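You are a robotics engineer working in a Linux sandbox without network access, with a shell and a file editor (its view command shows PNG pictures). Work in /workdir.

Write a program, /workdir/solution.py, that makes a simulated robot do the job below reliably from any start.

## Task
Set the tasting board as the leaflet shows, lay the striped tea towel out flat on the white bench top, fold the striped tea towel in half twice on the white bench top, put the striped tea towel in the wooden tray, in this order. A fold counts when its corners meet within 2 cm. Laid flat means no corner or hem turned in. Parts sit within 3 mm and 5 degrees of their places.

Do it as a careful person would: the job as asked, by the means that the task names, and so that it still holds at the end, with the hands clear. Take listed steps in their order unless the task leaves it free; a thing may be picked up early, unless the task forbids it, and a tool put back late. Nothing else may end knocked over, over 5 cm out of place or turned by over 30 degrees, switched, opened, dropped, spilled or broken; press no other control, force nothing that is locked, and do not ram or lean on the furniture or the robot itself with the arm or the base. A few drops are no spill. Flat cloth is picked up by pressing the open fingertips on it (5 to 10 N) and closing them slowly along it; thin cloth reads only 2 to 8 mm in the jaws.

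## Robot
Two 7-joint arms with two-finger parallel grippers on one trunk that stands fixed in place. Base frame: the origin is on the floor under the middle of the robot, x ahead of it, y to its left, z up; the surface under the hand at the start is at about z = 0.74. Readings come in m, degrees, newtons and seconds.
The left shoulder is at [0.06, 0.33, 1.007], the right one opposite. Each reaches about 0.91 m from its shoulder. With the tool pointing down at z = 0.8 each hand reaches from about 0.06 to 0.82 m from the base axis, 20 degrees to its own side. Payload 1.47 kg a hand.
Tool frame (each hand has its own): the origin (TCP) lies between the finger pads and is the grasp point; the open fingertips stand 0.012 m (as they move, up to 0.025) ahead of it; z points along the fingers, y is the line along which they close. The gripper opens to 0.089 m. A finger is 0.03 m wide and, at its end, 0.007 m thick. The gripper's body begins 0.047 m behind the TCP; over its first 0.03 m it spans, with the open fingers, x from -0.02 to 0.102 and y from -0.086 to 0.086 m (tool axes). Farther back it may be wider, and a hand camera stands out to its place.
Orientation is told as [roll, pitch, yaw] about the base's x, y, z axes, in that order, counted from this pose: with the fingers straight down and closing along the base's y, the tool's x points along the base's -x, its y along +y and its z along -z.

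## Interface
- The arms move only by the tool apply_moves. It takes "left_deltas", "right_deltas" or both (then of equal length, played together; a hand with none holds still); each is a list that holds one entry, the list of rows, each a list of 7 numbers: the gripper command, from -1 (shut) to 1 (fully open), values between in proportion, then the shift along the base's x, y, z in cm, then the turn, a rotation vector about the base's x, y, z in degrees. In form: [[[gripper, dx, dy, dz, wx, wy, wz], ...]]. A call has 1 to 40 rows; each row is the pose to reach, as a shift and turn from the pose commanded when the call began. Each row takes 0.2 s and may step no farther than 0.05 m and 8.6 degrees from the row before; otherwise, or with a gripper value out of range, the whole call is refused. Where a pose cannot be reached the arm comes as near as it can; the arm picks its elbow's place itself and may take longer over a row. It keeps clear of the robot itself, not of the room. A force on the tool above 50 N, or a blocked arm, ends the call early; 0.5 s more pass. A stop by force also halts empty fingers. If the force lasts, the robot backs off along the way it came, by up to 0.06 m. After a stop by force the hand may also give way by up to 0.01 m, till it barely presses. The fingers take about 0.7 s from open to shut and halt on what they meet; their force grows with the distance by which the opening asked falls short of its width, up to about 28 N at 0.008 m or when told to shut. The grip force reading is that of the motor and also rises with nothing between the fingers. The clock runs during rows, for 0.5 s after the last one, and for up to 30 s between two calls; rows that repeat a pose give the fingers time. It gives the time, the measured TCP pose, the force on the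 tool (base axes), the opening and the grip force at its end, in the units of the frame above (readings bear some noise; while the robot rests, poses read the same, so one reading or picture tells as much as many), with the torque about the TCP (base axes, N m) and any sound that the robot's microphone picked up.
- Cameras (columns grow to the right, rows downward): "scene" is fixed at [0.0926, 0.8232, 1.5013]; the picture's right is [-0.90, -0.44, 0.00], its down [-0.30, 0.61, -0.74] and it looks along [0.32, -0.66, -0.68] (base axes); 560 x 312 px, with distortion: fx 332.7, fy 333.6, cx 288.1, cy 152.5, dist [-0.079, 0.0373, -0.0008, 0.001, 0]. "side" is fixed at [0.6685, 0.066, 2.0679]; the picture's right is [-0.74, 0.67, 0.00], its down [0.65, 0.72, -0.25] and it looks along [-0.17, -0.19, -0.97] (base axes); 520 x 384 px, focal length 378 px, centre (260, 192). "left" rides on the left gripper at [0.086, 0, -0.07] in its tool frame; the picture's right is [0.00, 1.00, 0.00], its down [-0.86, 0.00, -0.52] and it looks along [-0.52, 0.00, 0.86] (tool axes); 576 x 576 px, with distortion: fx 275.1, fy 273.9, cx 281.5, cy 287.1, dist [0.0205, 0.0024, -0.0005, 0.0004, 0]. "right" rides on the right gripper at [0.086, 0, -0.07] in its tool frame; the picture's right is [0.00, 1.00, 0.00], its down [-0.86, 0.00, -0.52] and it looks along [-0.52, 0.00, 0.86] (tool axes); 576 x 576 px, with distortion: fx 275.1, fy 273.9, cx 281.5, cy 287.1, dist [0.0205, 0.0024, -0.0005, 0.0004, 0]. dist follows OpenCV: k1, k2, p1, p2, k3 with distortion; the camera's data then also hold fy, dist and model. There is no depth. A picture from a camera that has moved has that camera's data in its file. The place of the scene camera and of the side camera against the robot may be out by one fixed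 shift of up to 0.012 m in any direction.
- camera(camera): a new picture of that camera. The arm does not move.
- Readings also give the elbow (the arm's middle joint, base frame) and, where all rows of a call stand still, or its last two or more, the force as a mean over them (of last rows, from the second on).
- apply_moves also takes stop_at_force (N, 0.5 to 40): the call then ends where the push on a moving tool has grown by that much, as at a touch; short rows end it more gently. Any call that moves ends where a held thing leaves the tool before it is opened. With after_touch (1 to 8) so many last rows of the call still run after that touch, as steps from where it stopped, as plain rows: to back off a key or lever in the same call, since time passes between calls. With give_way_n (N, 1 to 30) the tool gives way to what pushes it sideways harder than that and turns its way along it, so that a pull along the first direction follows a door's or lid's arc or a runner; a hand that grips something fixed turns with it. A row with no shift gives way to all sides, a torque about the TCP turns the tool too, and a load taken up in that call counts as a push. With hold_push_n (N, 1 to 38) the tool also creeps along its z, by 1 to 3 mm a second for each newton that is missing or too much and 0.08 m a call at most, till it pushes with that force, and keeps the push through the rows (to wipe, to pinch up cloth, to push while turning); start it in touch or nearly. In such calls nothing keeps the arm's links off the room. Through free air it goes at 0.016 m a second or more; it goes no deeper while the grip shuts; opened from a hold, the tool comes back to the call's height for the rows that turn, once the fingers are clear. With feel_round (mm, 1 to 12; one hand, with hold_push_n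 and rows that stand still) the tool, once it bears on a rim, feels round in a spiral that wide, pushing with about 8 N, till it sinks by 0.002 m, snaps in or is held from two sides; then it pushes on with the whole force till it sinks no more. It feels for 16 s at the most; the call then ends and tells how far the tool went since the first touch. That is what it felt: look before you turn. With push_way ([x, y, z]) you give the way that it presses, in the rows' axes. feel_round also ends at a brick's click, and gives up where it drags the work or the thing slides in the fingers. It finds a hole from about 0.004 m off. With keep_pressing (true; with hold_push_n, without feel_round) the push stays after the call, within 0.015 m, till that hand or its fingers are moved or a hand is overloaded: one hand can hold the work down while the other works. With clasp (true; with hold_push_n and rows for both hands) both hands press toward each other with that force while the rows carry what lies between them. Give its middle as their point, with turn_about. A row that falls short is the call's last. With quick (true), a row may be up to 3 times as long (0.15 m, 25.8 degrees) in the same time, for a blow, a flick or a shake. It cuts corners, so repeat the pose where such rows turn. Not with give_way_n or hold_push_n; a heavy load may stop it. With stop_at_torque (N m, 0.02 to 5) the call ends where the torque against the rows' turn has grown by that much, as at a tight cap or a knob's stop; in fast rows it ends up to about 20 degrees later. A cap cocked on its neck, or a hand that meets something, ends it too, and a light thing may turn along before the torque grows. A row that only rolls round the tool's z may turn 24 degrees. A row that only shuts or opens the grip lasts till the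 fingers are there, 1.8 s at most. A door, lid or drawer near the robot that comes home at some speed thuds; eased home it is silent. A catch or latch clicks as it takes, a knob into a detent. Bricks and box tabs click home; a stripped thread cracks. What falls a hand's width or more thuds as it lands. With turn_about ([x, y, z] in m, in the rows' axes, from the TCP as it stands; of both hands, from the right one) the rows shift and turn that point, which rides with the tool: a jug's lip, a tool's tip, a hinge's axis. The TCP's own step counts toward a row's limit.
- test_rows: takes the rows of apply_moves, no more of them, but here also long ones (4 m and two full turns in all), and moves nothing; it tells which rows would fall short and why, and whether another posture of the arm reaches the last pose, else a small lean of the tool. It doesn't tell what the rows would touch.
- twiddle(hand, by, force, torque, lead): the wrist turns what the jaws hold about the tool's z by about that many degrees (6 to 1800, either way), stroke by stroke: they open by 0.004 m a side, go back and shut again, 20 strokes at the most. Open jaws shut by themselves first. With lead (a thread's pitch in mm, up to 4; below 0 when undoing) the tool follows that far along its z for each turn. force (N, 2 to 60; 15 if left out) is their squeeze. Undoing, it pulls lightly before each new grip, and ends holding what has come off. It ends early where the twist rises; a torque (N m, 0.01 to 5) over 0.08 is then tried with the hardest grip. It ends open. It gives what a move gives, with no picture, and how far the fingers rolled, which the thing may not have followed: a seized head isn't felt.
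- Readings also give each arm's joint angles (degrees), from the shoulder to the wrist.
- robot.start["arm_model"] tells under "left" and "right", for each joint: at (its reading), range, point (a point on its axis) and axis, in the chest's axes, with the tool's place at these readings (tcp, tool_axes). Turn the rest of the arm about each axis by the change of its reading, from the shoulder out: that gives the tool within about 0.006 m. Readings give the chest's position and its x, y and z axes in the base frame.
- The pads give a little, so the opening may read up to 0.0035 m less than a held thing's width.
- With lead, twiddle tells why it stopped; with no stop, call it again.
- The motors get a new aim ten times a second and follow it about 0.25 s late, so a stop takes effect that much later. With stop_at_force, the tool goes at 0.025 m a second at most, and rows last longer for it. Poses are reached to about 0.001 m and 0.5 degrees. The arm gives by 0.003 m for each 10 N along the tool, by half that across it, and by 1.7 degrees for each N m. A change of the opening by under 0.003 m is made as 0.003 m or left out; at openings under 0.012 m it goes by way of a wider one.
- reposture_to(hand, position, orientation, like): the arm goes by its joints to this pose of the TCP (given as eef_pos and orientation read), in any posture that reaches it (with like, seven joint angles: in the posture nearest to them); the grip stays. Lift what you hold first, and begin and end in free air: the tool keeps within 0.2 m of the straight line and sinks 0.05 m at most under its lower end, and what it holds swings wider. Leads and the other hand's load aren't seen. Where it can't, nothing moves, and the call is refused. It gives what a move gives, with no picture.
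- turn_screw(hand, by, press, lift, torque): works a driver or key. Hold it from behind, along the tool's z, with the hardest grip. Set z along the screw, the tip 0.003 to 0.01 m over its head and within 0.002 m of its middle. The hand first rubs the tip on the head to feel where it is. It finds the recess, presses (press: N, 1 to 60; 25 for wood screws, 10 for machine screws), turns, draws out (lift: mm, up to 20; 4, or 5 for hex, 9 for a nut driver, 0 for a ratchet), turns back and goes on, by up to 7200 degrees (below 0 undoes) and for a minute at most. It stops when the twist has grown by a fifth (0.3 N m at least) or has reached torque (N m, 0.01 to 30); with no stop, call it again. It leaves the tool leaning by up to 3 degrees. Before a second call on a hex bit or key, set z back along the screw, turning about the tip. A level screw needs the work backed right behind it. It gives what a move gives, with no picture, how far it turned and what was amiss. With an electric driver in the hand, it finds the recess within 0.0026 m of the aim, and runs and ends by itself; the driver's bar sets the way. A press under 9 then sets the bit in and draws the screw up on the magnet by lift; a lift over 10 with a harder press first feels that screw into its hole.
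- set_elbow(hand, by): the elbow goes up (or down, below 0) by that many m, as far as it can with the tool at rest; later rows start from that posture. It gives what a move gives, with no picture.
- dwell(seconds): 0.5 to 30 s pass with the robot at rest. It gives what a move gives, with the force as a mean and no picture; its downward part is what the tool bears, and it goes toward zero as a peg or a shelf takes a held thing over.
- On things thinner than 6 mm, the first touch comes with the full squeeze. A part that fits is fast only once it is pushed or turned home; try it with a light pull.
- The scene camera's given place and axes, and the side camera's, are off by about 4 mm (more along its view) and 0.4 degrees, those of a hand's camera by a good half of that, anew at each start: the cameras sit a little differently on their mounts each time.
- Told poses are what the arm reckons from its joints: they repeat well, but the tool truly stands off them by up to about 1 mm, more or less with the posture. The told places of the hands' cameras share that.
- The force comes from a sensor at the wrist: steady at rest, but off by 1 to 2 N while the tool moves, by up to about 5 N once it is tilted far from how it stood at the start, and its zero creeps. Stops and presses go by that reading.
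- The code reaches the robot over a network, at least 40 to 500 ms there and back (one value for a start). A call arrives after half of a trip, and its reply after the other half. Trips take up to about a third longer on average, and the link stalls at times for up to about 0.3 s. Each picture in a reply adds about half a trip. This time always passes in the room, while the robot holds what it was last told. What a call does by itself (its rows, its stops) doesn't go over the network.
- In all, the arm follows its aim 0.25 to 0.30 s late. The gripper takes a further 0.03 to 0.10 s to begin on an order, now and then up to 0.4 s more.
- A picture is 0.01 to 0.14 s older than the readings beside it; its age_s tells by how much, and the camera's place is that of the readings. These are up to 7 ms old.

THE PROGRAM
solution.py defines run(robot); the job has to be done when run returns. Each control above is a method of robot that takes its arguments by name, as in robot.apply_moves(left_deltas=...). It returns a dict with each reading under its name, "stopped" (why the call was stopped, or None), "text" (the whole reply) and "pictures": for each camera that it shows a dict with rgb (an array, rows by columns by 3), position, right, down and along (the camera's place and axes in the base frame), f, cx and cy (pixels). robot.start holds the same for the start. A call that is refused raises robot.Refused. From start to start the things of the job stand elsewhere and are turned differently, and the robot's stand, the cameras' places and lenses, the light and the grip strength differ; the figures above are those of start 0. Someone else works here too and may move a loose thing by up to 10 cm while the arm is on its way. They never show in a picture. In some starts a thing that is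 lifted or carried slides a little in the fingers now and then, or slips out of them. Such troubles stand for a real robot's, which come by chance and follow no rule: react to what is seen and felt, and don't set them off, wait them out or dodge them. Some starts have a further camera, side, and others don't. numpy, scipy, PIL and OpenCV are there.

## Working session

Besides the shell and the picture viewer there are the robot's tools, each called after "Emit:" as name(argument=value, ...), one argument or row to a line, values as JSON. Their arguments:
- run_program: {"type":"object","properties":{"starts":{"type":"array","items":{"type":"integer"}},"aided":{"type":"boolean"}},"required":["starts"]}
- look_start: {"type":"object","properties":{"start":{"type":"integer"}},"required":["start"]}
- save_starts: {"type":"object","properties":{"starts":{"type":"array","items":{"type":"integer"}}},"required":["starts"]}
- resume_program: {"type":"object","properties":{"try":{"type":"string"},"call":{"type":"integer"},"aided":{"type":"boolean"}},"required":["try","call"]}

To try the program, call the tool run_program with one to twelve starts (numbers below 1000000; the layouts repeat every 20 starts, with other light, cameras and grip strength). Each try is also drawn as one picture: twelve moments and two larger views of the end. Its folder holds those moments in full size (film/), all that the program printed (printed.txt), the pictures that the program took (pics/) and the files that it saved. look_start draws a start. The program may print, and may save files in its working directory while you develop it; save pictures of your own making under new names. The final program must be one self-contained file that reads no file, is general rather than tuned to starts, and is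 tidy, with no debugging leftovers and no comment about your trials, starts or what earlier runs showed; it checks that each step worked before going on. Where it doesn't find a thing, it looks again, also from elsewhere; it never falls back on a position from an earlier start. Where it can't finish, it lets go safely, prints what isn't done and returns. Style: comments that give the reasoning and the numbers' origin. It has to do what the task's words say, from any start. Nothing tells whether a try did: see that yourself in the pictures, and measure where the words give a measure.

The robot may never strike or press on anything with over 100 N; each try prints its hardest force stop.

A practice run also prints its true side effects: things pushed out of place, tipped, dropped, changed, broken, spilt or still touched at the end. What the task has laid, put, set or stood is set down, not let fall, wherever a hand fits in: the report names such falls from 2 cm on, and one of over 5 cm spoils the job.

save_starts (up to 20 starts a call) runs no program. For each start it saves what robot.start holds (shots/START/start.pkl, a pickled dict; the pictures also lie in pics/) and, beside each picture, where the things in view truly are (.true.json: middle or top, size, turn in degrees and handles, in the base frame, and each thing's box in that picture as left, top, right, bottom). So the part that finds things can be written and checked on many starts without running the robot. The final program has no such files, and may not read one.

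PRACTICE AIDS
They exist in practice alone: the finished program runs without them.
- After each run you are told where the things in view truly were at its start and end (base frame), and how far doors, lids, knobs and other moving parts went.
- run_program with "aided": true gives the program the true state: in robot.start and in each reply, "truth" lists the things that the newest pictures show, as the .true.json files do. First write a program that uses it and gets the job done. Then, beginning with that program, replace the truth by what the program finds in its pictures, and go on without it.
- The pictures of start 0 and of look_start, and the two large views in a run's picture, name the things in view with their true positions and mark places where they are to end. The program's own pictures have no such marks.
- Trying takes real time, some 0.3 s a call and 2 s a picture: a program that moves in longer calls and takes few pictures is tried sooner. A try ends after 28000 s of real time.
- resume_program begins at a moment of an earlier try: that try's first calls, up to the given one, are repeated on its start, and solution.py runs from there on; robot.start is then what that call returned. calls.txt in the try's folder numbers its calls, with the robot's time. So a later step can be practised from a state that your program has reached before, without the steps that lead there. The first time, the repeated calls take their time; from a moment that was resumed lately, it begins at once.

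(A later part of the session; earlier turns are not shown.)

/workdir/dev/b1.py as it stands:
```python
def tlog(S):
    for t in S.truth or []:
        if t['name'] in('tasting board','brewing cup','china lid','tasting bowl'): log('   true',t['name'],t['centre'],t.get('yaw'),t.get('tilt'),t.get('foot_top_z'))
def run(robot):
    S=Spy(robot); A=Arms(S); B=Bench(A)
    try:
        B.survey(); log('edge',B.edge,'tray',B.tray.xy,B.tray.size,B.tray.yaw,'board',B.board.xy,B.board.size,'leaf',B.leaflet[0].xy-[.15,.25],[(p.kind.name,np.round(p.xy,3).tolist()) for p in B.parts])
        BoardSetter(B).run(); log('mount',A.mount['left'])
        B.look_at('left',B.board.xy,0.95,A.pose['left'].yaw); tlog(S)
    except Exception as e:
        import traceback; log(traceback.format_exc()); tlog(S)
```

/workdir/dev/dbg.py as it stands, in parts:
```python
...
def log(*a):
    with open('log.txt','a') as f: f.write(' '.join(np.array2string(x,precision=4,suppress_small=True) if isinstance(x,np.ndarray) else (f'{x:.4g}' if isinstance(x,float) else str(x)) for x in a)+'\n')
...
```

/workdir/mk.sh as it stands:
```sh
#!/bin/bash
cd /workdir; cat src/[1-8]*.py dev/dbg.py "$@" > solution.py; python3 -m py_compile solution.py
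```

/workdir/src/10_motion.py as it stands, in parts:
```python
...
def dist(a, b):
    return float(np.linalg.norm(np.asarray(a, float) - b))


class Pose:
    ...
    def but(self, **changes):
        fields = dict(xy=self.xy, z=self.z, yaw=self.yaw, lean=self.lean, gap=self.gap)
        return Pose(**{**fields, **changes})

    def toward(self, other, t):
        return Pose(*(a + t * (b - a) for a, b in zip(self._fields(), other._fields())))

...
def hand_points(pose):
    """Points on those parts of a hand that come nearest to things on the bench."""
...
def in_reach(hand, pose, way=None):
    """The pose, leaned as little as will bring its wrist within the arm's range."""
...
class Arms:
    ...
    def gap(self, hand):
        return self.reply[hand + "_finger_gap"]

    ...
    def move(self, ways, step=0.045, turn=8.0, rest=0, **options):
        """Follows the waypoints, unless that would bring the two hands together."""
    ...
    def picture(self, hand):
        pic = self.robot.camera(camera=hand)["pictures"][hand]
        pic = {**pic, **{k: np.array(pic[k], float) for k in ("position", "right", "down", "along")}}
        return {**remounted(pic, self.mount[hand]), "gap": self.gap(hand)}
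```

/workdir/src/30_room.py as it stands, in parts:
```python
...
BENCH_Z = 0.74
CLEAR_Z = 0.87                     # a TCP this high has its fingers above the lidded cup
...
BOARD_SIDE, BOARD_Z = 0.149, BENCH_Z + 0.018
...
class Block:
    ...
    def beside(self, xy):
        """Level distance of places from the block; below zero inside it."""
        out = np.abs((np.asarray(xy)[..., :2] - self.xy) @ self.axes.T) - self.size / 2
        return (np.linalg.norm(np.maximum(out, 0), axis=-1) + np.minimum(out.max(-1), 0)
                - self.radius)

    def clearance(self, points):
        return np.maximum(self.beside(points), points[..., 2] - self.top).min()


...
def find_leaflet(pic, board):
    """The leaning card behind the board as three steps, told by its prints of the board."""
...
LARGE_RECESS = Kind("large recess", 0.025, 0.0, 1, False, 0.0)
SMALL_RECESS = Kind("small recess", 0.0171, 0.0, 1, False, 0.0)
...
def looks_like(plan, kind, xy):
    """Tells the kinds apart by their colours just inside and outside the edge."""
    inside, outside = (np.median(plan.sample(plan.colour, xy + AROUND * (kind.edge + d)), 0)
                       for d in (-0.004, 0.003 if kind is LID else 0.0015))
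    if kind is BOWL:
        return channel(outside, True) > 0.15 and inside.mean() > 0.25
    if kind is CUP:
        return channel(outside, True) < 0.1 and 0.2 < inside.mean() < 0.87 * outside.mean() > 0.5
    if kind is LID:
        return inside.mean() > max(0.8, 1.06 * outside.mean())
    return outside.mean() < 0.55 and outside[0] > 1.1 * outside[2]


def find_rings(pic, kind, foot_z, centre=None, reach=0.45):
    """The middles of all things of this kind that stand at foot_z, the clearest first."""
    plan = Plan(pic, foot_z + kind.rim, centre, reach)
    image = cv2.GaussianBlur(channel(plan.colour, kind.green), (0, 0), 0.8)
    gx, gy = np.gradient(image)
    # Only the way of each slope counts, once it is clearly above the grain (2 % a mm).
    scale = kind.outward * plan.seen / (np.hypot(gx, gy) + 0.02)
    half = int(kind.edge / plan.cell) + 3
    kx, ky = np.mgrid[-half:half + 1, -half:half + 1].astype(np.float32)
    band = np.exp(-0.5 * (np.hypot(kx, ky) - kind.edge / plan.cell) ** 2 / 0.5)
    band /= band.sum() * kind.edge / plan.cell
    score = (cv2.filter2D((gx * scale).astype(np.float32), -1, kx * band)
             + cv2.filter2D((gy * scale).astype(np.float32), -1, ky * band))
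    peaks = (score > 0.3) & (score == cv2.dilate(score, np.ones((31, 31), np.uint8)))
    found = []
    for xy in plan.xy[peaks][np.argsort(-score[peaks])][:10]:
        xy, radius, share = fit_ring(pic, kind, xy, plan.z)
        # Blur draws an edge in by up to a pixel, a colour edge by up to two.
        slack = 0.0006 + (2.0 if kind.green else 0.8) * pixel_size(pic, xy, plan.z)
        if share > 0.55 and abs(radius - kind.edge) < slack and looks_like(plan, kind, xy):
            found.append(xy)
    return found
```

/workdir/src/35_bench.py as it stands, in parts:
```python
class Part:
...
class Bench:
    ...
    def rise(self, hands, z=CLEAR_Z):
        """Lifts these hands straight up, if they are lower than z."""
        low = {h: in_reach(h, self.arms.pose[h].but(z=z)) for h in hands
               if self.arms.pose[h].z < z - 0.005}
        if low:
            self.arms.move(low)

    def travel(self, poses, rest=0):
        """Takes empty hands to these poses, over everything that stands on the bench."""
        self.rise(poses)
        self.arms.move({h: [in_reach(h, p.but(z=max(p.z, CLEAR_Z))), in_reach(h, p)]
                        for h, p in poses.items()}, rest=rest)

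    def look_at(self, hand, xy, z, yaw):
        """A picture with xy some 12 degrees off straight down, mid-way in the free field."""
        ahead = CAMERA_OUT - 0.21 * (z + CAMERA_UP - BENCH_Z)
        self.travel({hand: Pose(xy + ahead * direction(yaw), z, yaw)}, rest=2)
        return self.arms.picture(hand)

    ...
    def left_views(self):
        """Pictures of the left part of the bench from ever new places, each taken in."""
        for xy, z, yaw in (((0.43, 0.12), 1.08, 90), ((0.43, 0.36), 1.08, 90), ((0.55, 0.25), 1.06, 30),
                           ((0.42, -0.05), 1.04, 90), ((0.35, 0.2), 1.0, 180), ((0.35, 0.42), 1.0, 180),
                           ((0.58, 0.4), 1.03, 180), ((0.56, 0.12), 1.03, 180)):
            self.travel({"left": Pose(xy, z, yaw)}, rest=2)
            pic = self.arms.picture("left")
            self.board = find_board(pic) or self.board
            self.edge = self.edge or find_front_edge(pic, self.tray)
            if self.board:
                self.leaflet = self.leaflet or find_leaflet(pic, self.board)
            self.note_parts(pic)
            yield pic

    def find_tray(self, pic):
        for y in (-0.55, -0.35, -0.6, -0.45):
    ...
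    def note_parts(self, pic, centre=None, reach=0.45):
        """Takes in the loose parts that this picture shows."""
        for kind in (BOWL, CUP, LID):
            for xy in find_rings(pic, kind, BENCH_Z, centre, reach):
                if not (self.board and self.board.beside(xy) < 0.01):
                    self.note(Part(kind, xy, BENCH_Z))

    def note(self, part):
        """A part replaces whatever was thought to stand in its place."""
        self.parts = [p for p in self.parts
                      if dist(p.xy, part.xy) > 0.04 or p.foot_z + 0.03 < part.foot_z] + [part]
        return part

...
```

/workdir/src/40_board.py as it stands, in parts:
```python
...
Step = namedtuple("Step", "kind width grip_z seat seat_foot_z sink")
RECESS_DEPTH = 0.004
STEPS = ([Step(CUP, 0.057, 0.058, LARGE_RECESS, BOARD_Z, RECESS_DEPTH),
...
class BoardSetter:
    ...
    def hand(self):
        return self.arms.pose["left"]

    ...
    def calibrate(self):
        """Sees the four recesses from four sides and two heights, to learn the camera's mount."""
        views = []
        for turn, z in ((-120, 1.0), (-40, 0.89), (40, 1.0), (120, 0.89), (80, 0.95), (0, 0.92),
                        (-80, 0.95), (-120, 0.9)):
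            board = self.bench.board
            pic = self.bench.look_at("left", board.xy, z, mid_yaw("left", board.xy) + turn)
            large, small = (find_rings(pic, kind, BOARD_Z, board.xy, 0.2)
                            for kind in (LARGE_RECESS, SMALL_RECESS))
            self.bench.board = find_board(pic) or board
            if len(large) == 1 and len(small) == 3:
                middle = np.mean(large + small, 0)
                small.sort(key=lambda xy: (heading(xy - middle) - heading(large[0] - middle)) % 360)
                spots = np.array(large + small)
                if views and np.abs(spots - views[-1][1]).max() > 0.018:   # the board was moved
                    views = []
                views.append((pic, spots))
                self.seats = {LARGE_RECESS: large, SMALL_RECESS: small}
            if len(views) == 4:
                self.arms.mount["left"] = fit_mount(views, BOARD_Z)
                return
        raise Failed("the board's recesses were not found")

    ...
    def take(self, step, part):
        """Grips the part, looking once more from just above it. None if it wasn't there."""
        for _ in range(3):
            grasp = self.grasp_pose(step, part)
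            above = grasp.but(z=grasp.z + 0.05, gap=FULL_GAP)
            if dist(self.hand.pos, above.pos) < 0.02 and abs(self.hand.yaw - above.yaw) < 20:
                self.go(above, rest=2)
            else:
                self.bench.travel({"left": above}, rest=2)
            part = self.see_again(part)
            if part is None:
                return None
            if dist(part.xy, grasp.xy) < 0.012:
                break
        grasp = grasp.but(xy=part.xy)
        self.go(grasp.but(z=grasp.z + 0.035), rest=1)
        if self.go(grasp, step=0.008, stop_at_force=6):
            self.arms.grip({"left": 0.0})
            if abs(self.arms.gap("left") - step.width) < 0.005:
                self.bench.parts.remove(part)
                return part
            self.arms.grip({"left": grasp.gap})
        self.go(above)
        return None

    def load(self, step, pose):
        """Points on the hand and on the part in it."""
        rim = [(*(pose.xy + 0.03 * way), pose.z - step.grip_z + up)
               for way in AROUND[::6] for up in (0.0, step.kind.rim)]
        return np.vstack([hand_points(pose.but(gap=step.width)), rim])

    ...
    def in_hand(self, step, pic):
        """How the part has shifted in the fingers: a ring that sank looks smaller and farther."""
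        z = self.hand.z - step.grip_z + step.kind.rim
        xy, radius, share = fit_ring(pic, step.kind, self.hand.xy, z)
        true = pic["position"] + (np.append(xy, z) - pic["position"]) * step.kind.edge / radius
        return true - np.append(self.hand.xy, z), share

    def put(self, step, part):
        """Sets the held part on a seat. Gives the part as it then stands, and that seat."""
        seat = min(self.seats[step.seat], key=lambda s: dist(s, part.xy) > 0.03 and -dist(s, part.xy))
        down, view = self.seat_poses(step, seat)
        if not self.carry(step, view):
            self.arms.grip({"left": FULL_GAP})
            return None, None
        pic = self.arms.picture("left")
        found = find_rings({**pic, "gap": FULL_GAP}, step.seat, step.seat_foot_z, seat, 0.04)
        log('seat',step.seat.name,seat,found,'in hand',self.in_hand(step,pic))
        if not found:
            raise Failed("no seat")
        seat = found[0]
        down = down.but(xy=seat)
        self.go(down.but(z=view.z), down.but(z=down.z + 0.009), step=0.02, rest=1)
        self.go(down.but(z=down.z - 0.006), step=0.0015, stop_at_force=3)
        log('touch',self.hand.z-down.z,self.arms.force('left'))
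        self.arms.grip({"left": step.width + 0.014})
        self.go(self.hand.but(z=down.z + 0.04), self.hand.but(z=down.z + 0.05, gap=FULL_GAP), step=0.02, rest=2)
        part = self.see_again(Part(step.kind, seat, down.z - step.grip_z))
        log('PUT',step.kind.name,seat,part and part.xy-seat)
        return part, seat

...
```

```bash
cd /workdir && cat dev/t_room.py dev/t3.py; python3 - <<'P'
import json
d=json.load(open('shots/0/pics/000_side.true.json'))
for t in (d if isinstance(d,list) else d.get('things',d)): print(t)
P
```

```text
import pickle,json,glob,sys,time
for f in ('10_motion','20_camera','30_room'): exec(open(f'/workdir/src/{f}.py').read())
NAMES={'brewing cup':CUP,'china lid':LID,'tasting bowl':BOWL}
for s in sorted(int(d.split('/')[-1]) for d in glob.glob('/workdir/shots/*')):
    d=pickle.load(open(f'/workdir/shots/{s}/start.pkl','rb')); T={}
    for f in glob.glob(f'/workdir/shots/{s}/pics/*.true.json'):
        for t in json.load(open(f))['things']: T[(t['name'],tuple(t.get('centre',t.get('top'))))]=t
    g=lambda n:[np.array(k[1][:2]) for k in T if k[0]==n]
    L,R=[{**{k:(np.array(v) if isinstance(v,list) else v) for k,v in d['pictures'][h].items()},'gap':0.089} for h in HANDS]
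    out=[f'{s:3d}']; t0=time.time()
    b=find_board(L); vis=lambda p,q,z,r:unobstructed(p,project(p,np.column_stack([q+AROUND*r,np.full(72,z)]))).all()
    out.append('B%.0f'%(1e3*dist(b.xy,g('tasting board')[0])) if b else ('B-MISS' if vis(L,g('tasting board')[0],0.758,0.11) else 'B.'))
    if b:
        out.append('R%d+%d'%tuple(len(find_rings(L,k,BOARD_Z,b.xy,0.1)) for k in(LARGE_RECESS,SMALL_RECESS)))
        lf=find_leaflet(L,b)
        out.append('L'+(str(np.round(1e3*(lf[0].xy-[0.15,0.25]-(g('leaflet')[0]-[0.0965,0.21])))) if lf and g('leaflet') else str(bool(lf))))
    for n,k in NAMES.items():
        F=find_rings(L,k,BENCH_Z)
        for q in g(n):
            m=[f for f in F if dist(f,q)<0.012]
            out.append(n.split()[1][0]+('%.0f'%(1e3*dist(m[0],q)) if m else ('-MISS' if vis(L,q,0.74+k.rim,0.03) else '.')))
        out+=[f'FALSE {n} {np.round(f,2)}' for f in F if min(dist(f,q) for q in g(n))>=0.012]
    t,w=find_tray(R); out.append('T'+('%.0f %s'%(1e3*dist(t.xy,g('wooden tray')[0]),w) if t and g('wooden tray') else str(t)))
    if g('wooden tray'):
        e=find_front_edge(R,Block(g('wooden tray')[0],0,TRAY_SIZE)); out.append('E'+('%.0f'%(1e3*(e-g('white bench top')[0][0]+0.34)) if e else '-'))
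    print(*out,'%.1fs'%(time.time()-t0))
import pickle,json,glob,sys,time
for f in ('10_motion','20_camera'): exec(open(f'/workdir/src/{f}.py').read())
s=open('/workdir/src/30_room.py').read()
s=s.replace("            found.append(xy)","            found.append(xy); ST.append((kind.name,xy,float(plan.sample(score,xy)),share,(radius-kind.edge)/pixel_size(pic,xy,plan.z),[np.median(plan.sample(plan.colour,xy+AROUND*(kind.edge+d)),0).mean() for d in (-0.004,0.003 if kind is LID else 0.0015)]))")
exec(s); R={}
for s in sorted(int(d.split('/')[-1]) for d in glob.glob('/workdir/shots/*')):
  d=pickle.load(open(f'/workdir/shots/{s}/start.pkl','rb')); T={}
  for f in glob.glob(f'/workdir/shots/{s}/pics/*.true.json'):
        for t in json.load(open(f))['things']: T[(t['name'],tuple(t.get('centre',t.get('top'))))]=t
  g=lambda n:[np.array(k[1][:2]) for k in T if k[0]==n]
  for h in HANDS:
    L={**{k:(np.array(v) if isinstance(v,list) else v) for k,v in d['pictures'][h].items()},'gap':0.089}
    b=[t for k,t in T.items() if k[0]=='tasting board'][0]; c=np.array(b['centre'][:2]); rec=[c+0.05*direction(b['yaw']+45+90*k) for k in range(4)]
    for k,z,tr in ((CUP,BENCH_Z,g('brewing cup')),(LID,BENCH_Z,g('china lid')),(BOWL,BENCH_Z,g('tasting bowl')),(LARGE_RECESS,BOARD_Z,rec),(SMALL_RECESS,BOARD_Z,rec)):
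        ST=[]; find_rings(L,k,z,*((c,0.1) if z>0.75 else ()))
        for n,xy,*v in ST: R.setdefault((n,min(dist(xy,q) for q in tr)<0.012),[]).append([*v[:3],*v[3],xy[0]-g('white bench top')[0][0]+0.34])
for k,v in sorted(R.items()):
    v=np.array(v); print(k,len(v),*[n+str(np.round(np.percentile(v[:,i],(0,10,50,90,100)),2)) for i,n in enumerate(('sc','sh','dr','in','out','x'))])
{'name': 'tasting board', 'centre': [0.501, 0.073, 0.749], 'size': [0.15, 0.148, 0.018], 'yaw': 26.0, 'tilt': 0, 'foot_top_z': [0.74, 0.758], 'box': [269, 230, 322, 286]}
{'name': 'brewing cup', 'centre': [0.514, 0.37, 0.768], 'size': [0.057, 0.057, 0.056], 'yaw': 99.0, 'tilt': 0, 'foot_top_z': [0.74, 0.796], 'box': [347, 319, 367, 339]}
{'name': 'china lid', 'centre': [0.496, 0.254, 0.754], 'size': [0.058, 0.058, 0.029], 'yaw': 95.0, 'tilt': 0, 'foot_top_z': [0.74, 0.769], 'box': [325, 288, 342, 306]}
{'name': 'tasting bowl', 'centre': [0.343, 0.229, 0.759], 'size': [0.056, 0.055, 0.038], 'yaw': -60.0, 'tilt': 0, 'foot_top_z': [0.74, 0.778], 'box': [353, 251, 371, 268]}
{'name': 'tasting bowl', 'centre': [0.247, 0.19, 0.759], 'size': [0.056, 0.055, 0.038], 'yaw': -71.0, 'tilt': 0, 'foot_top_z': [0.74, 0.778], 'box': [365, 224, 382, 240]}
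{'name': 'tasting bowl', 'centre': [0.342, 0.011, 0.759], 'size': [0.056, 0.055, 0.038], 'yaw': 95.0, 'tilt': 0, 'foot_top_z': [0.74, 0.778], 'box': [309, 204, 325, 221]}
{'name': 'striped tea towel', 'centre': [0.503, -0.167, 0.758], 'corners': [[0.617, -0.179, 0.767], [0.583, -0.075, 0.763], [0.385, -0.156, 0.753], [0.397, -0.228, 0.749]], 'top_z': 0.793, 'own_corners': [[0.417, -0.168, 0.741], [0.482, -0.193, 0.741], [0.578, -0.112, 0.741], [0.514, -0.115, 0.744]], 'lies_open': 0.22, 'box': [220, 176, 276, 243]}
{'name': 'white bench top', 'top': [0.546, -0.16, 0.74], 'size': [1.18, 0.68], 'yaw': -90.0}
{'name': 'towel tray', 'top': [0.386, -0.52, 0.745], 'size': [0.213, 0.268], 'yaw': -90.0}
{'name': 'wooden tray', 'centre': [0.386, -0.52, 0.752], 'size': [0.225, 0.28, 0.025], 'yaw': -90.0, 'tilt': 0, 'foot_top_z': [0.74, 0.765], 'box': [162, 77, 239, 163]}
{'name': 'leaflet', 'centre': [0.743, 0.142, 0.873], 'size': [0.42, 0.193, 0.265], 'yaw': -90.0, 'tilt': 0, 'foot_top_z': [0.74, 1.005], 'box': [189, 256, 322, 384]}
```

```bash
cd /workdir && python3 - <<'P'
import re
s=open('src/30_room.py').read()
s=s.replace('''        if share > 0.55 and abs(radius - kind.edge) < slack and looks_like(plan, kind, xy):
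            found.append(xy)''','''        if (share > 0.62 and abs(radius - kind.edge) < slack and looks_like(plan, kind, xy)
                and all(dist(xy, other) > 0.02 for other in found)):
            found.append(xy)''')
s=s.replace('''    return outside.mean() < 0.55 and outside[0] > 1.1 * outside[2]
''','''    return inside.mean() < 0.88 * outside.mean() < 0.55 and outside[0] > 1.1 * outside[2]
''')
open('src/30_room.py','w').write(s)
s=open('src/35_bench.py').read()
s=s.replace('''        self.rise(poses)
        self.arms.move({h: [in_reach(h, p.but(z=max(p.z, CLEAR_Z))), in_reach(h, p)]
                        for h, p in poses.items()}, rest=rest)
''','''        self.rise(poses)
        for z in np.arange(CLEAR_Z, 1.09, 0.035):
            ways = {h: [in_reach(h, p.but(z=max(p.z, z))) for p in (self.arms.pose[h], goal)]
                    for h, goal in poses.items()}
            if all(self.clearance(hand_points(a.toward(b, t))) > 0.01
                   for a, b in ways.values() for t in np.linspace(0.1, 0.9, 9)):
                break
        self.arms.move({h: way + [in_reach(h, poses[h])] for h, way in ways.items()}, rest=rest)
''')
s=s.replace('''            if self.board:
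                self.leaflet = self.leaflet or find_leaflet(pic, self.board)
            self.note_parts(pic)
            yield pic
''','''            if self.board:
                self.leaflet = self.leaflet or find_leaflet(pic, self.board)
            if self.leaflet:
                self.note_parts(pic)
            yield pic
''')
s=s.replace('''                if not (self.board and self.board.beside(xy) < 0.01):
                    self.note(Part(kind, xy, BENCH_Z))
''','''                # The leaflet has prints of all parts: whatever is seen through it is not there.
                sight = np.linspace(pic["position"], (*xy, BENCH_Z + kind.rim), 30)
                if self.board.beside(xy) > 0.01 and all(b.clearance(sight) > 0 for b in self.leaflet):
                    self.note(Part(kind, xy, BENCH_Z))
''')
open('src/35_bench.py','w').write(s)
s=open('src/40_board.py').read()
s=s.replace('RECESS_DEPTH = 0.004','RECESS_DEPTH = 0.007')
s=s.replace('''                self.bench.parts.remove(part)
                return part
''','''                self.bench.parts.remove(part)
                log('gripped',part.kind.name,self.arms.gap('left'),self.hand.pos,self.hand.yaw,self.in_hand(step,self.arms.picture('left'))); near(self.arms,part.kind,self.hand.xy)
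                return part
''')
s=s.replace('''        log('seat',step.seat.name,seat,found,'in hand',self.in_hand(step,pic))
''','''        log('seat',step.seat.name,seat,*found,'in hand',*self.in_hand(step,pic),self.hand.pos); near(self.arms,part.kind,self.hand.xy)
''')
s=s.replace('''        log('PUT',step.kind.name,seat,part and part.xy-seat)
''','''        log('PUT',step.kind.name,seat,part and part.xy-seat); near(self.arms,step.kind,self.hand.xy)
''')
open('src/40_board.py','w').write(s)
P
cat >> dev/dbg.py <<'P'
TN={'brewing cup':'brewing cup','lid':'china lid','bowl':'tasting bowl'}
def near(A,kind,xy):
    T=[t for t in A.robot.truth or [] if t['name']==TN[kind.name]]
    if T:
        t=min(T,key=lambda t:dist(t['centre'][:2],xy)); log('      true',np.array(t['centre'][:2])-xy,'foot',t['foot_top_z'][0],'tilt',t['tilt'])
P
python3 dev/t_room.py 2>&1 | cut -c1-150; ./mk.sh dev/b1.py
```

```text
  0 B3 R2+3 L[-16. -55.] c1 l1 b0 b0 b0 T7 False E- 0.8s
  1 B2 R1+3 L[-15. -30.] c3 FALSE brewing cup [0.77 0.23] l. b4 b4 b4 T6 False E- 0.7s
  2 B3 R1+3 L[-11. -51.] c5 l6 b5 b5 b5 T10 False E- 0.8s
  3 B. c5 l4 b2 b2 b. T22 False E-9 0.7s
  4 B5 R1+3 L[-10.  24.] c6 l6 b7 b7 b7 T4 False E- 0.8s
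  5 B10 R1+3 LTrue c4 l5 b5 b4 b5 T8 False E-9 0.7s
  6 B3 R1+3 LTrue c7 l4 b4 b5 b2 T9 False E-9 0.8s
  7 B3 R1+3 L[ -7. -12.] c4 FALSE brewing cup [0.78 0.14] FALSE brewing cup [0.85 0.02] l4 b4 b3 b. T<__main__.Block object at 0x7f8236df7e00> 0.8s
  8 B. c4 l. b. b. b4 T<__main__.Block object at 0x7f8250de31c0> 0.6s
  9 B. c4 l4 b2 b3 b3 T42 False E-11 0.6s
 10 B1 R1+3 L[ -6. -63.] c3 FALSE brewing cup [0.81 0.22] l2 b. b1 b0 T4 False E- 0.7s
 11 B3 R1+3 L[-15.  -4.] c3 l. b4 b. b. T<__main__.Block object at 0x7f82369a8600> 0.7s
 12 B4 R1+3 L[-13.   2.] c. FALSE brewing cup [0.34 0.15] FALSE brewing cup [0.82 0.25] l5 b5 b6 b5 T105 False E- 0.8s
 13 B. c. l4 b4 b2 b. T18 False E-9 0.6s
 14 B4 R1+3 LTrue c4 l3 b2 b4 b2 T4 False E-13 0.7s
 15 B. c3 l1 b. b4 b. T<__main__.Block object at 0x7f8250de31c0> 0.6s
 16 B11 R1+3 LTrue c4 l4 b4 b3 b3 T5 False E-13 0.7s
 17 B. c. l5 b5 b8 b2 T9 False E-11 0.6s
 18 B1 R1+3 L[  4. 144.] c2 l3 b. b3 b. T7 False E- 0.7s
 19 B. c6 l5 b5 b4 b3 T18 False E-7 0.6s
```

```bash
cd /workdir && python3 dev/t3.py 2>&1 | cut -c1-250
```

```text
('bowl', True) 67 sc[0.28 0.38 0.66 0.74 0.82] sh[0.68 0.79 0.97 1.   1.  ] dr[-1.36 -1.13 -0.53 -0.11  0.37] in[0.39 0.49 0.57 0.63 0.67] out[0.6  0.73 0.79 0.82 0.92] x[0.03 0.06 0.13 0.32 0.39]
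('brewing cup', False) 6 sc[0.41 0.44 0.49 0.58 0.6 ] sh[0.62 0.64 0.69 0.78 0.83] dr[-1.02 -1.01 -0.63 -0.52 -0.44] in[0.62 0.64 0.73 0.89 0.92] out[0.93 0.94 0.97 1.12 1.16] x[0.13 0.35 0.59 0.63 0.64]
('brewing cup', True) 21 sc[0.47 0.53 0.75 0.86 0.89] sh[0.72 0.86 0.99 1.   1.  ] dr[-1.02 -0.77 -0.41 -0.    0.91] in[0.36 0.51 0.57 0.62 0.65] out[0.94 0.99 1.13 1.25 1.31] x[0.09 0.13 0.19 0.32 0.35]
('large recess', False) 1 sc[0.46 0.46 0.46 0.46 0.46] sh[0.65 0.65 0.65 0.65 0.65] dr[-0.98 -0.98 -0.98 -0.98 -0.98] in[0.28 0.28 0.28 0.28 0.28] out[0.32 0.32 0.32 0.32 0.32] x[0.34 0.34 0.34 0.34 0.34]
('large recess', True) 34 sc[0.49 0.79 0.83 0.86 0.88] sh[0.83 0.94 1.   1.   1.  ] dr[-0.49 -0.32 -0.07  0.1   0.24] in[0.15 0.16 0.19 0.21 0.24] out[0.26 0.28 0.3  0.35 0.4 ] x[0.19 0.23 0.28 0.35 0.36]
('lid', False) 1 sc[0.47 0.47 0.47 0.47 0.47] sh[0.65 0.65 0.65 0.65 0.65] dr[-0.6 -0.6 -0.6 -0.6 -0.6] in[1.17 1.17 1.17 1.17 1.17] out[0.65 0.65 0.65 0.65 0.65] x[0.15 0.15 0.15 0.15 0.15]
('lid', True) 17 sc[0.46 0.61 0.81 0.85 0.86] sh[0.79 0.92 1.   1.   1.  ] dr[-0.34 -0.19 -0.05  0.1   0.41] in[0.82 0.95 1.05 1.13 1.15] out[0.52 0.62 0.69 0.78 0.9 ] x[0.06 0.07 0.17 0.31 0.35]
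('small recess', False) 1 sc[0.38 0.38 0.38 0.38 0.38] sh[0.74 0.74 0.74 0.74 0.74] dr[-1.08 -1.08 -1.08 -1.08 -1.08] in[0.26 0.26 0.26 0.26 0.26] out[0.32 0.32 0.32 0.32 0.32] x[0.22 0.22 0.22 0.22 0.22]
('small recess', True) 100 sc[0.31 0.79 0.84 0.87 0.89] sh[0.69 0.93 1.   1.   1.  ] dr[-0.56 -0.4  -0.17 -0.02  0.08] in[0.15 0.16 0.19 0.22 0.27] out[0.26 0.28 0.31 0.35 0.41] x[0.17 0.24 0.29 0.35 0.37]
```

```bash
cd /workdir && sed -i 's/share > 0.62 and/share > 0.67 and/' src/30_room.py && python3 - <<'P'
s=open('/workdir/src/40_board.py').read()
s=s.replace('''            large, small = (find_rings(pic, kind, BOARD_Z, board.xy, 0.2)
                            for kind in (LARGE_RECESS, SMALL_RECESS))''','''            large, small = (find_rings(pic, kind, BOARD_Z, board.xy, 0.2)[:count]
                            for kind, count in ((LARGE_RECESS, 1), (SMALL_RECESS, 3)))''')
open('/workdir/src/40_board.py','w').write(s)
P
./mk.sh dev/b1.py
```

```text
(no output)
```

Emit:
run_program(
  starts=[0,1,2,3,5,12],
  aided=true,
)

```text
start 0: the program ran to its end; ended at 140 s after 86 calls; force stops 0; side effects: none; picture: runs/019_start0/film.png
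truly, at the start (base frame, m): tasting board middle [0.501, 0.073, 0.749], turned 26.0 degrees; brewing cup middle [0.514, 0.37, 0.768], turned 99.0 degrees; china lid middle [0.496, 0.254, 0.754], turned 95.0 degrees; tasting bowl middle [0.343, 0.229, 0.759], turned -60.0 degrees; tasting bowl middle [0.247, 0.19, 0.759], turned -71.0 degrees; tasting bowl middle [0.342, 0.011, 0.759], turned 95.0 degrees; striped tea towel middle [0.503, -0.167, 0.758], its own corners [[0.417, -0.168, 0.741], [0.482, -0.193, 0.741], [0.578, -0.112, 0.741], [0.514, -0.115, 0.744]], 22% lying open; white bench top top [0.546, -0.16, 0.74], turned -90.0 degrees; towel tray top [0.386, -0.52, 0.745], turned -90.0 degrees; wooden tray middle [0.386, -0.52, 0.752], turned -90.0 degrees; leaflet middle [0.743, 0.142, 0.873], turned -90.0 degrees
truly, at the end (base frame, m): tasting board middle [0.5, 0.073, 0.749], turned 26.0 degrees; brewing cup middle [0.453, 0.089, 0.779], turned 99.0 degrees; china lid middle [0.452, 0.09, 0.814], turned 96.0 degrees; tasting bowl middle [0.483, 0.026, 0.771], turned -91.0 degrees; tasting bowl middle [0.517, 0.12, 0.771], turned 114.0 degrees; tasting bowl middle [0.548, 0.057, 0.771], turned 114.0 degrees; striped tea towel middle [0.503, -0.167, 0.758], its own corners [[0.417, -0.168, 0.741], [0.482, -0.193, 0.741], [0.578, -0.112, 0.741], [0.514, -0.115, 0.744]], 22% lying open; white bench top top [0.546, -0.16, 0.74], turned -90.0 degrees; towel tray top [0.386, -0.52, 0.745], turned -90.0 degrees; leaflet middle [0.743, 0.142, 0.873], turned -90.0 degrees; wooden tray middle [0.386, -0.52, 0.752], turned -90.0 degrees

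start 1: the program ran to its end; ended at 168 s after 86 calls; force stops 0; side effects: none; picture: runs/019_start1/film.png
truly, at the start (base frame, m): tasting board middle [0.505, 0.132, 0.749], turned -46.0 degrees; brewing cup middle [0.336, 0.132, 0.768], turned 135.0 degrees; china lid middle [0.234, 0.358, 0.754], turned -179.0 degrees; tasting bowl middle [0.438, 0.343, 0.759], turned 151.0 degrees; tasting bowl middle [0.344, 0.368, 0.759], turned 130.0 degrees; tasting bowl middle [0.338, 0.269, 0.759], turned -158.0 degrees; striped tea towel middle [0.433, -0.199, 0.756], its own corners [[0.332, -0.192, 0.741], [0.423, -0.214, 0.741], [0.531, -0.133, 0.741], [0.419, -0.15, 0.752]], 24% lying open; white bench top top [0.546, -0.16, 0.74], turned -90.0 degrees; towel tray top [0.386, -0.52, 0.745], turned -90.0 degrees; leaflet middle [0.742, 0.129, 0.873], turned -88.0 degrees; wooden tray middle [0.386, -0.52, 0.752], turned -90.0 degrees
truly, at the end (base frame, m): tasting board middle [0.505, 0.132, 0.749], turned -46.0 degrees; brewing cup middle [0.505, 0.182, 0.779], turned 137.0 degrees; china lid middle [0.505, 0.182, 0.814], turned 168.0 degrees; tasting bowl middle [0.504, 0.082, 0.771], turned 104.0 degrees; tasting bowl middle [0.455, 0.133, 0.771], turned 134.0 degrees; tasting bowl middle [0.554, 0.13, 0.771], turned -168.0 degrees; striped tea towel middle [0.433, -0.199, 0.756], its own corners [[0.332, -0.192, 0.741], [0.423, -0.214, 0.741], [0.531, -0.133, 0.741], [0.419, -0.15, 0.752]], 24% lying open; white bench top top [0.546, -0.16, 0.74], turned -90.0 degrees; towel tray top [0.386, -0.52, 0.745], turned -90.0 degrees; leaflet middle [0.742, 0.129, 0.873], turned -88.0 degrees; wooden tray middle [0.386, -0.52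, 0.752], turned -90.0 degrees

start 2: the program ran to its end; ended at 141 s after 86 calls; force stops 0; side effects: none; picture: runs/019_start2/film.png
truly, at the start (base frame, m): tasting board middle [0.524, 0.218, 0.749], turned 111.0 degrees; brewing cup middle [0.6, 0.39, 0.768], turned -112.0 degrees; china lid middle [0.47, 0.443, 0.754], turned 97.0 degrees; tasting bowl middle [0.287, 0.215, 0.759], turned -52.0 degrees; tasting bowl middle [0.314, 0.353, 0.759], turned -100.0 degrees; tasting bowl middle [0.309, 0.104, 0.759], turned 147.0 degrees; striped tea towel middle [0.501, -0.055, 0.759], its own corners [[0.401, -0.017, 0.741], [0.473, -0.082, 0.741], [0.61, -0.013, 0.741], [0.494, 0.02, 0.741]], 24% lying open; white bench top top [0.596, -0.06, 0.74], turned -90.0 degrees; towel tray top [0.436, -0.42, 0.745], turned -90.0 degrees; wooden tray middle [0.436, -0.42, 0.752], turned -90.0 degrees; leaflet middle [0.781, 0.266, 0.873], turned -91.0 degrees
truly, at the end (base frame, m): tasting board middle [0.524, 0.218, 0.749], turned 111.0 degrees; brewing cup middle [0.504, 0.172, 0.779], turned -139.0 degrees; china lid middle [0.505, 0.172, 0.814], turned 92.0 degrees; tasting bowl middle [0.569, 0.197, 0.771], turned 65.0 degrees; tasting bowl middle [0.479, 0.238, 0.771], turned -111.0 degrees; tasting bowl middle [0.544, 0.264, 0.771], turned 180.0 degrees; striped tea towel middle [0.501, -0.055, 0.759], its own corners [[0.401, -0.017, 0.741], [0.473, -0.082, 0.741], [0.61, -0.013, 0.741], [0.494, 0.02, 0.741]], 24% lying open; white bench top top [0.596, -0.06, 0.74], turned -90.0 degrees; towel tray top [0.436, -0.42, 0.745], turned -90.0 degrees; leaflet middle [0.781, 0.266, 0.873], turned -91.0 degrees; wooden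 tray middle [0.436, -0.42, 0.752], turned -90.0 degrees

start 3: the program ran to its end; ended at 130 s after 86 calls; force stops 0; side effects: none; picture: runs/019_start3/film.png
truly, at the start (base frame, m): tasting board middle [0.583, 0.112, 0.749], turned 179.0 degrees; brewing cup middle [0.564, 0.255, 0.768], turned 172.0 degrees; china lid middle [0.415, 0.252, 0.754], turned 2.0 degrees; tasting bowl middle [0.383, -0.015, 0.759], turned -121.0 degrees; tasting bowl middle [0.432, 0.157, 0.759], turned 177.0 degrees; tasting bowl middle [0.25, 0.005, 0.759], turned -81.0 degrees; striped tea towel middle [0.526, -0.081, 0.757], its own corners [[0.446, -0.067, 0.741], [0.502, -0.118, 0.741], [0.645, -0.032, 0.741], [0.522, -0.014, 0.744]], 23% lying open; white bench top top [0.596, -0.16, 0.74], turned -90.0 degrees; towel tray top [0.436, -0.52, 0.745], turned -90.0 degrees; leaflet middle [0.799, 0.156, 0.873], turned -95.0 degrees; wooden tray middle [0.436, -0.52, 0.752], turned -90.0 degrees
truly, at the end (base frame, m): tasting board middle [0.583, 0.113, 0.749], turned 179.0 degrees; brewing cup middle [0.618, 0.077, 0.779], turned 172.0 degrees; china lid middle [0.617, 0.077, 0.814], turned 5.0 degrees; tasting bowl middle [0.547, 0.148, 0.771], turned -94.0 degrees; tasting bowl middle [0.619, 0.147, 0.771], turned 25.0 degrees; tasting bowl middle [0.546, 0.078, 0.771], turned -101.0 degrees; striped tea towel middle [0.526, -0.081, 0.757], its own corners [[0.446, -0.067, 0.741], [0.502, -0.118, 0.741], [0.645, -0.032, 0.741], [0.522, -0.014, 0.744]], 23% lying open; white bench top top [0.596, -0.16, 0.74], turned -90.0 degrees; towel tray top [0.436, -0.52, 0.745], turned -90.0 degrees; leaflet middle [0.799, 0.156, 0.873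], turned -95.0 degrees; wooden tray middle [0.436, -0.52, 0.752], turned -90.0 degrees

start 5: the program ran to its end; ended at 94 s after 54 calls; force stops 0; side effects: tasting lid is still touched; picture: runs/019_start5/film.png
truly, at the start (base frame, m): tasting board middle [0.651, 0.256, 0.749], turned 151.0 degrees; brewing cup middle [0.492, 0.22, 0.768], turned 170.0 degrees; china lid middle [0.42, 0.317, 0.754], turned 108.0 degrees; tasting bowl middle [0.391, 0.201, 0.759], turned 76.0 degrees; tasting bowl middle [0.686, 0.418, 0.759], turned -22.0 degrees; tasting bowl middle [0.509, 0.432, 0.759], turned 153.0 degrees; striped tea towel middle [0.548, -0.063, 0.76], its own corners [[0.46, -0.046, 0.741], [0.513, -0.093, 0.741], [0.665, 0.002, 0.741], [0.54, -0.085, 0.795]], 20% lying open; white bench top top [0.696, -0.06, 0.74], turned -90.0 degrees; towel tray top [0.536, -0.42, 0.745], turned -90.0 degrees; wooden tray middle [0.536, -0.42, 0.752], turned -90.0 degrees
truly, at the end (base frame, m): tasting board middle [0.651, 0.255, 0.749], turned 151.0 degrees; brewing cup middle [0.665, 0.207, 0.779], turned 173.0 degrees; china lid middle [0.668, 0.252, 0.851], turned 106.0 degrees; tasting bowl middle [0.391, 0.201, 0.759], turned 76.0 degrees; tasting bowl middle [0.686, 0.418, 0.759], turned -22.0 degrees; tasting bowl middle [0.509, 0.432, 0.759], turned 153.0 degrees; striped tea towel middle [0.548, -0.063, 0.76], its own corners [[0.46, -0.046, 0.741], [0.513, -0.093, 0.741], [0.665, 0.002, 0.741], [0.54, -0.085, 0.795]], 20% lying open; white bench top top [0.696, -0.06, 0.74], turned -90.0 degrees; towel tray top [0.536, -0.42, 0.745], turned -90.0 degrees; leaflet middle [0.92, 0.121, 0.873], turned -91.0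 degrees; wooden tray middle [0.536, -0.42, 0.752], turned -90.0 degrees

start 12: the program ran to its end; ended at 127 s after 88 calls; force stops 0; side effects: none; picture: runs/019_start12/film.png
truly, at the start (base frame, m): tasting board middle [0.476, 0.222, 0.749], turned -86.0 degrees; brewing cup middle [0.213, 0.172, 0.768], turned -118.0 degrees; china lid middle [0.323, 0.121, 0.754], turned -147.0 degrees; tasting bowl middle [0.564, 0.366, 0.759], turned 5.0 degrees; tasting bowl middle [0.27, 0.348, 0.759], turned -98.0 degrees; tasting bowl middle [0.369, 0.02, 0.759], turned 91.0 degrees; striped tea towel middle [0.404, -0.147, 0.759], its own corners [[0.322, -0.152, 0.741], [0.375, -0.197, 0.741], [0.507, -0.068, 0.741], [0.461, -0.133, 0.801]], 22% lying open; white bench top top [0.546, -0.16, 0.74], turned -90.0 degrees; towel tray top [0.386, -0.52, 0.745], turned -90.0 degrees; leaflet middle [0.773, 0.149, 0.873], turned -90.0 degrees; wooden tray middle [0.386, -0.52, 0.752], turned -90.0 degrees
truly, at the end (base frame, m): tasting board middle [0.476, 0.222, 0.749], turned -86.0 degrees; brewing cup middle [0.509, 0.26, 0.779], turned -121.0 degrees; china lid middle [0.508, 0.259, 0.814], turned -147.0 degrees; tasting bowl middle [0.444, 0.184, 0.771], turned 2.0 degrees; tasting bowl middle [0.513, 0.189, 0.771], turned -16.0 degrees; tasting bowl middle [0.439, 0.256, 0.771], turned 4.0 degrees; striped tea towel middle [0.404, -0.147, 0.759], its own corners [[0.322, -0.152, 0.741], [0.375, -0.197, 0.741], [0.507, -0.068, 0.741], [0.461, -0.133, 0.801]], 22% lying open; white bench top top [0.546, -0.16, 0.74], turned -90.0 degrees; towel tray top [0.386, -0.52, 0.745], turned -90.0 degrees; leaflet middle [0.773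, 0.149, 0.873], turned -90.0 degrees; wooden tray middle [0.386, -0.52, 0.752], turned -90.0 degrees
```

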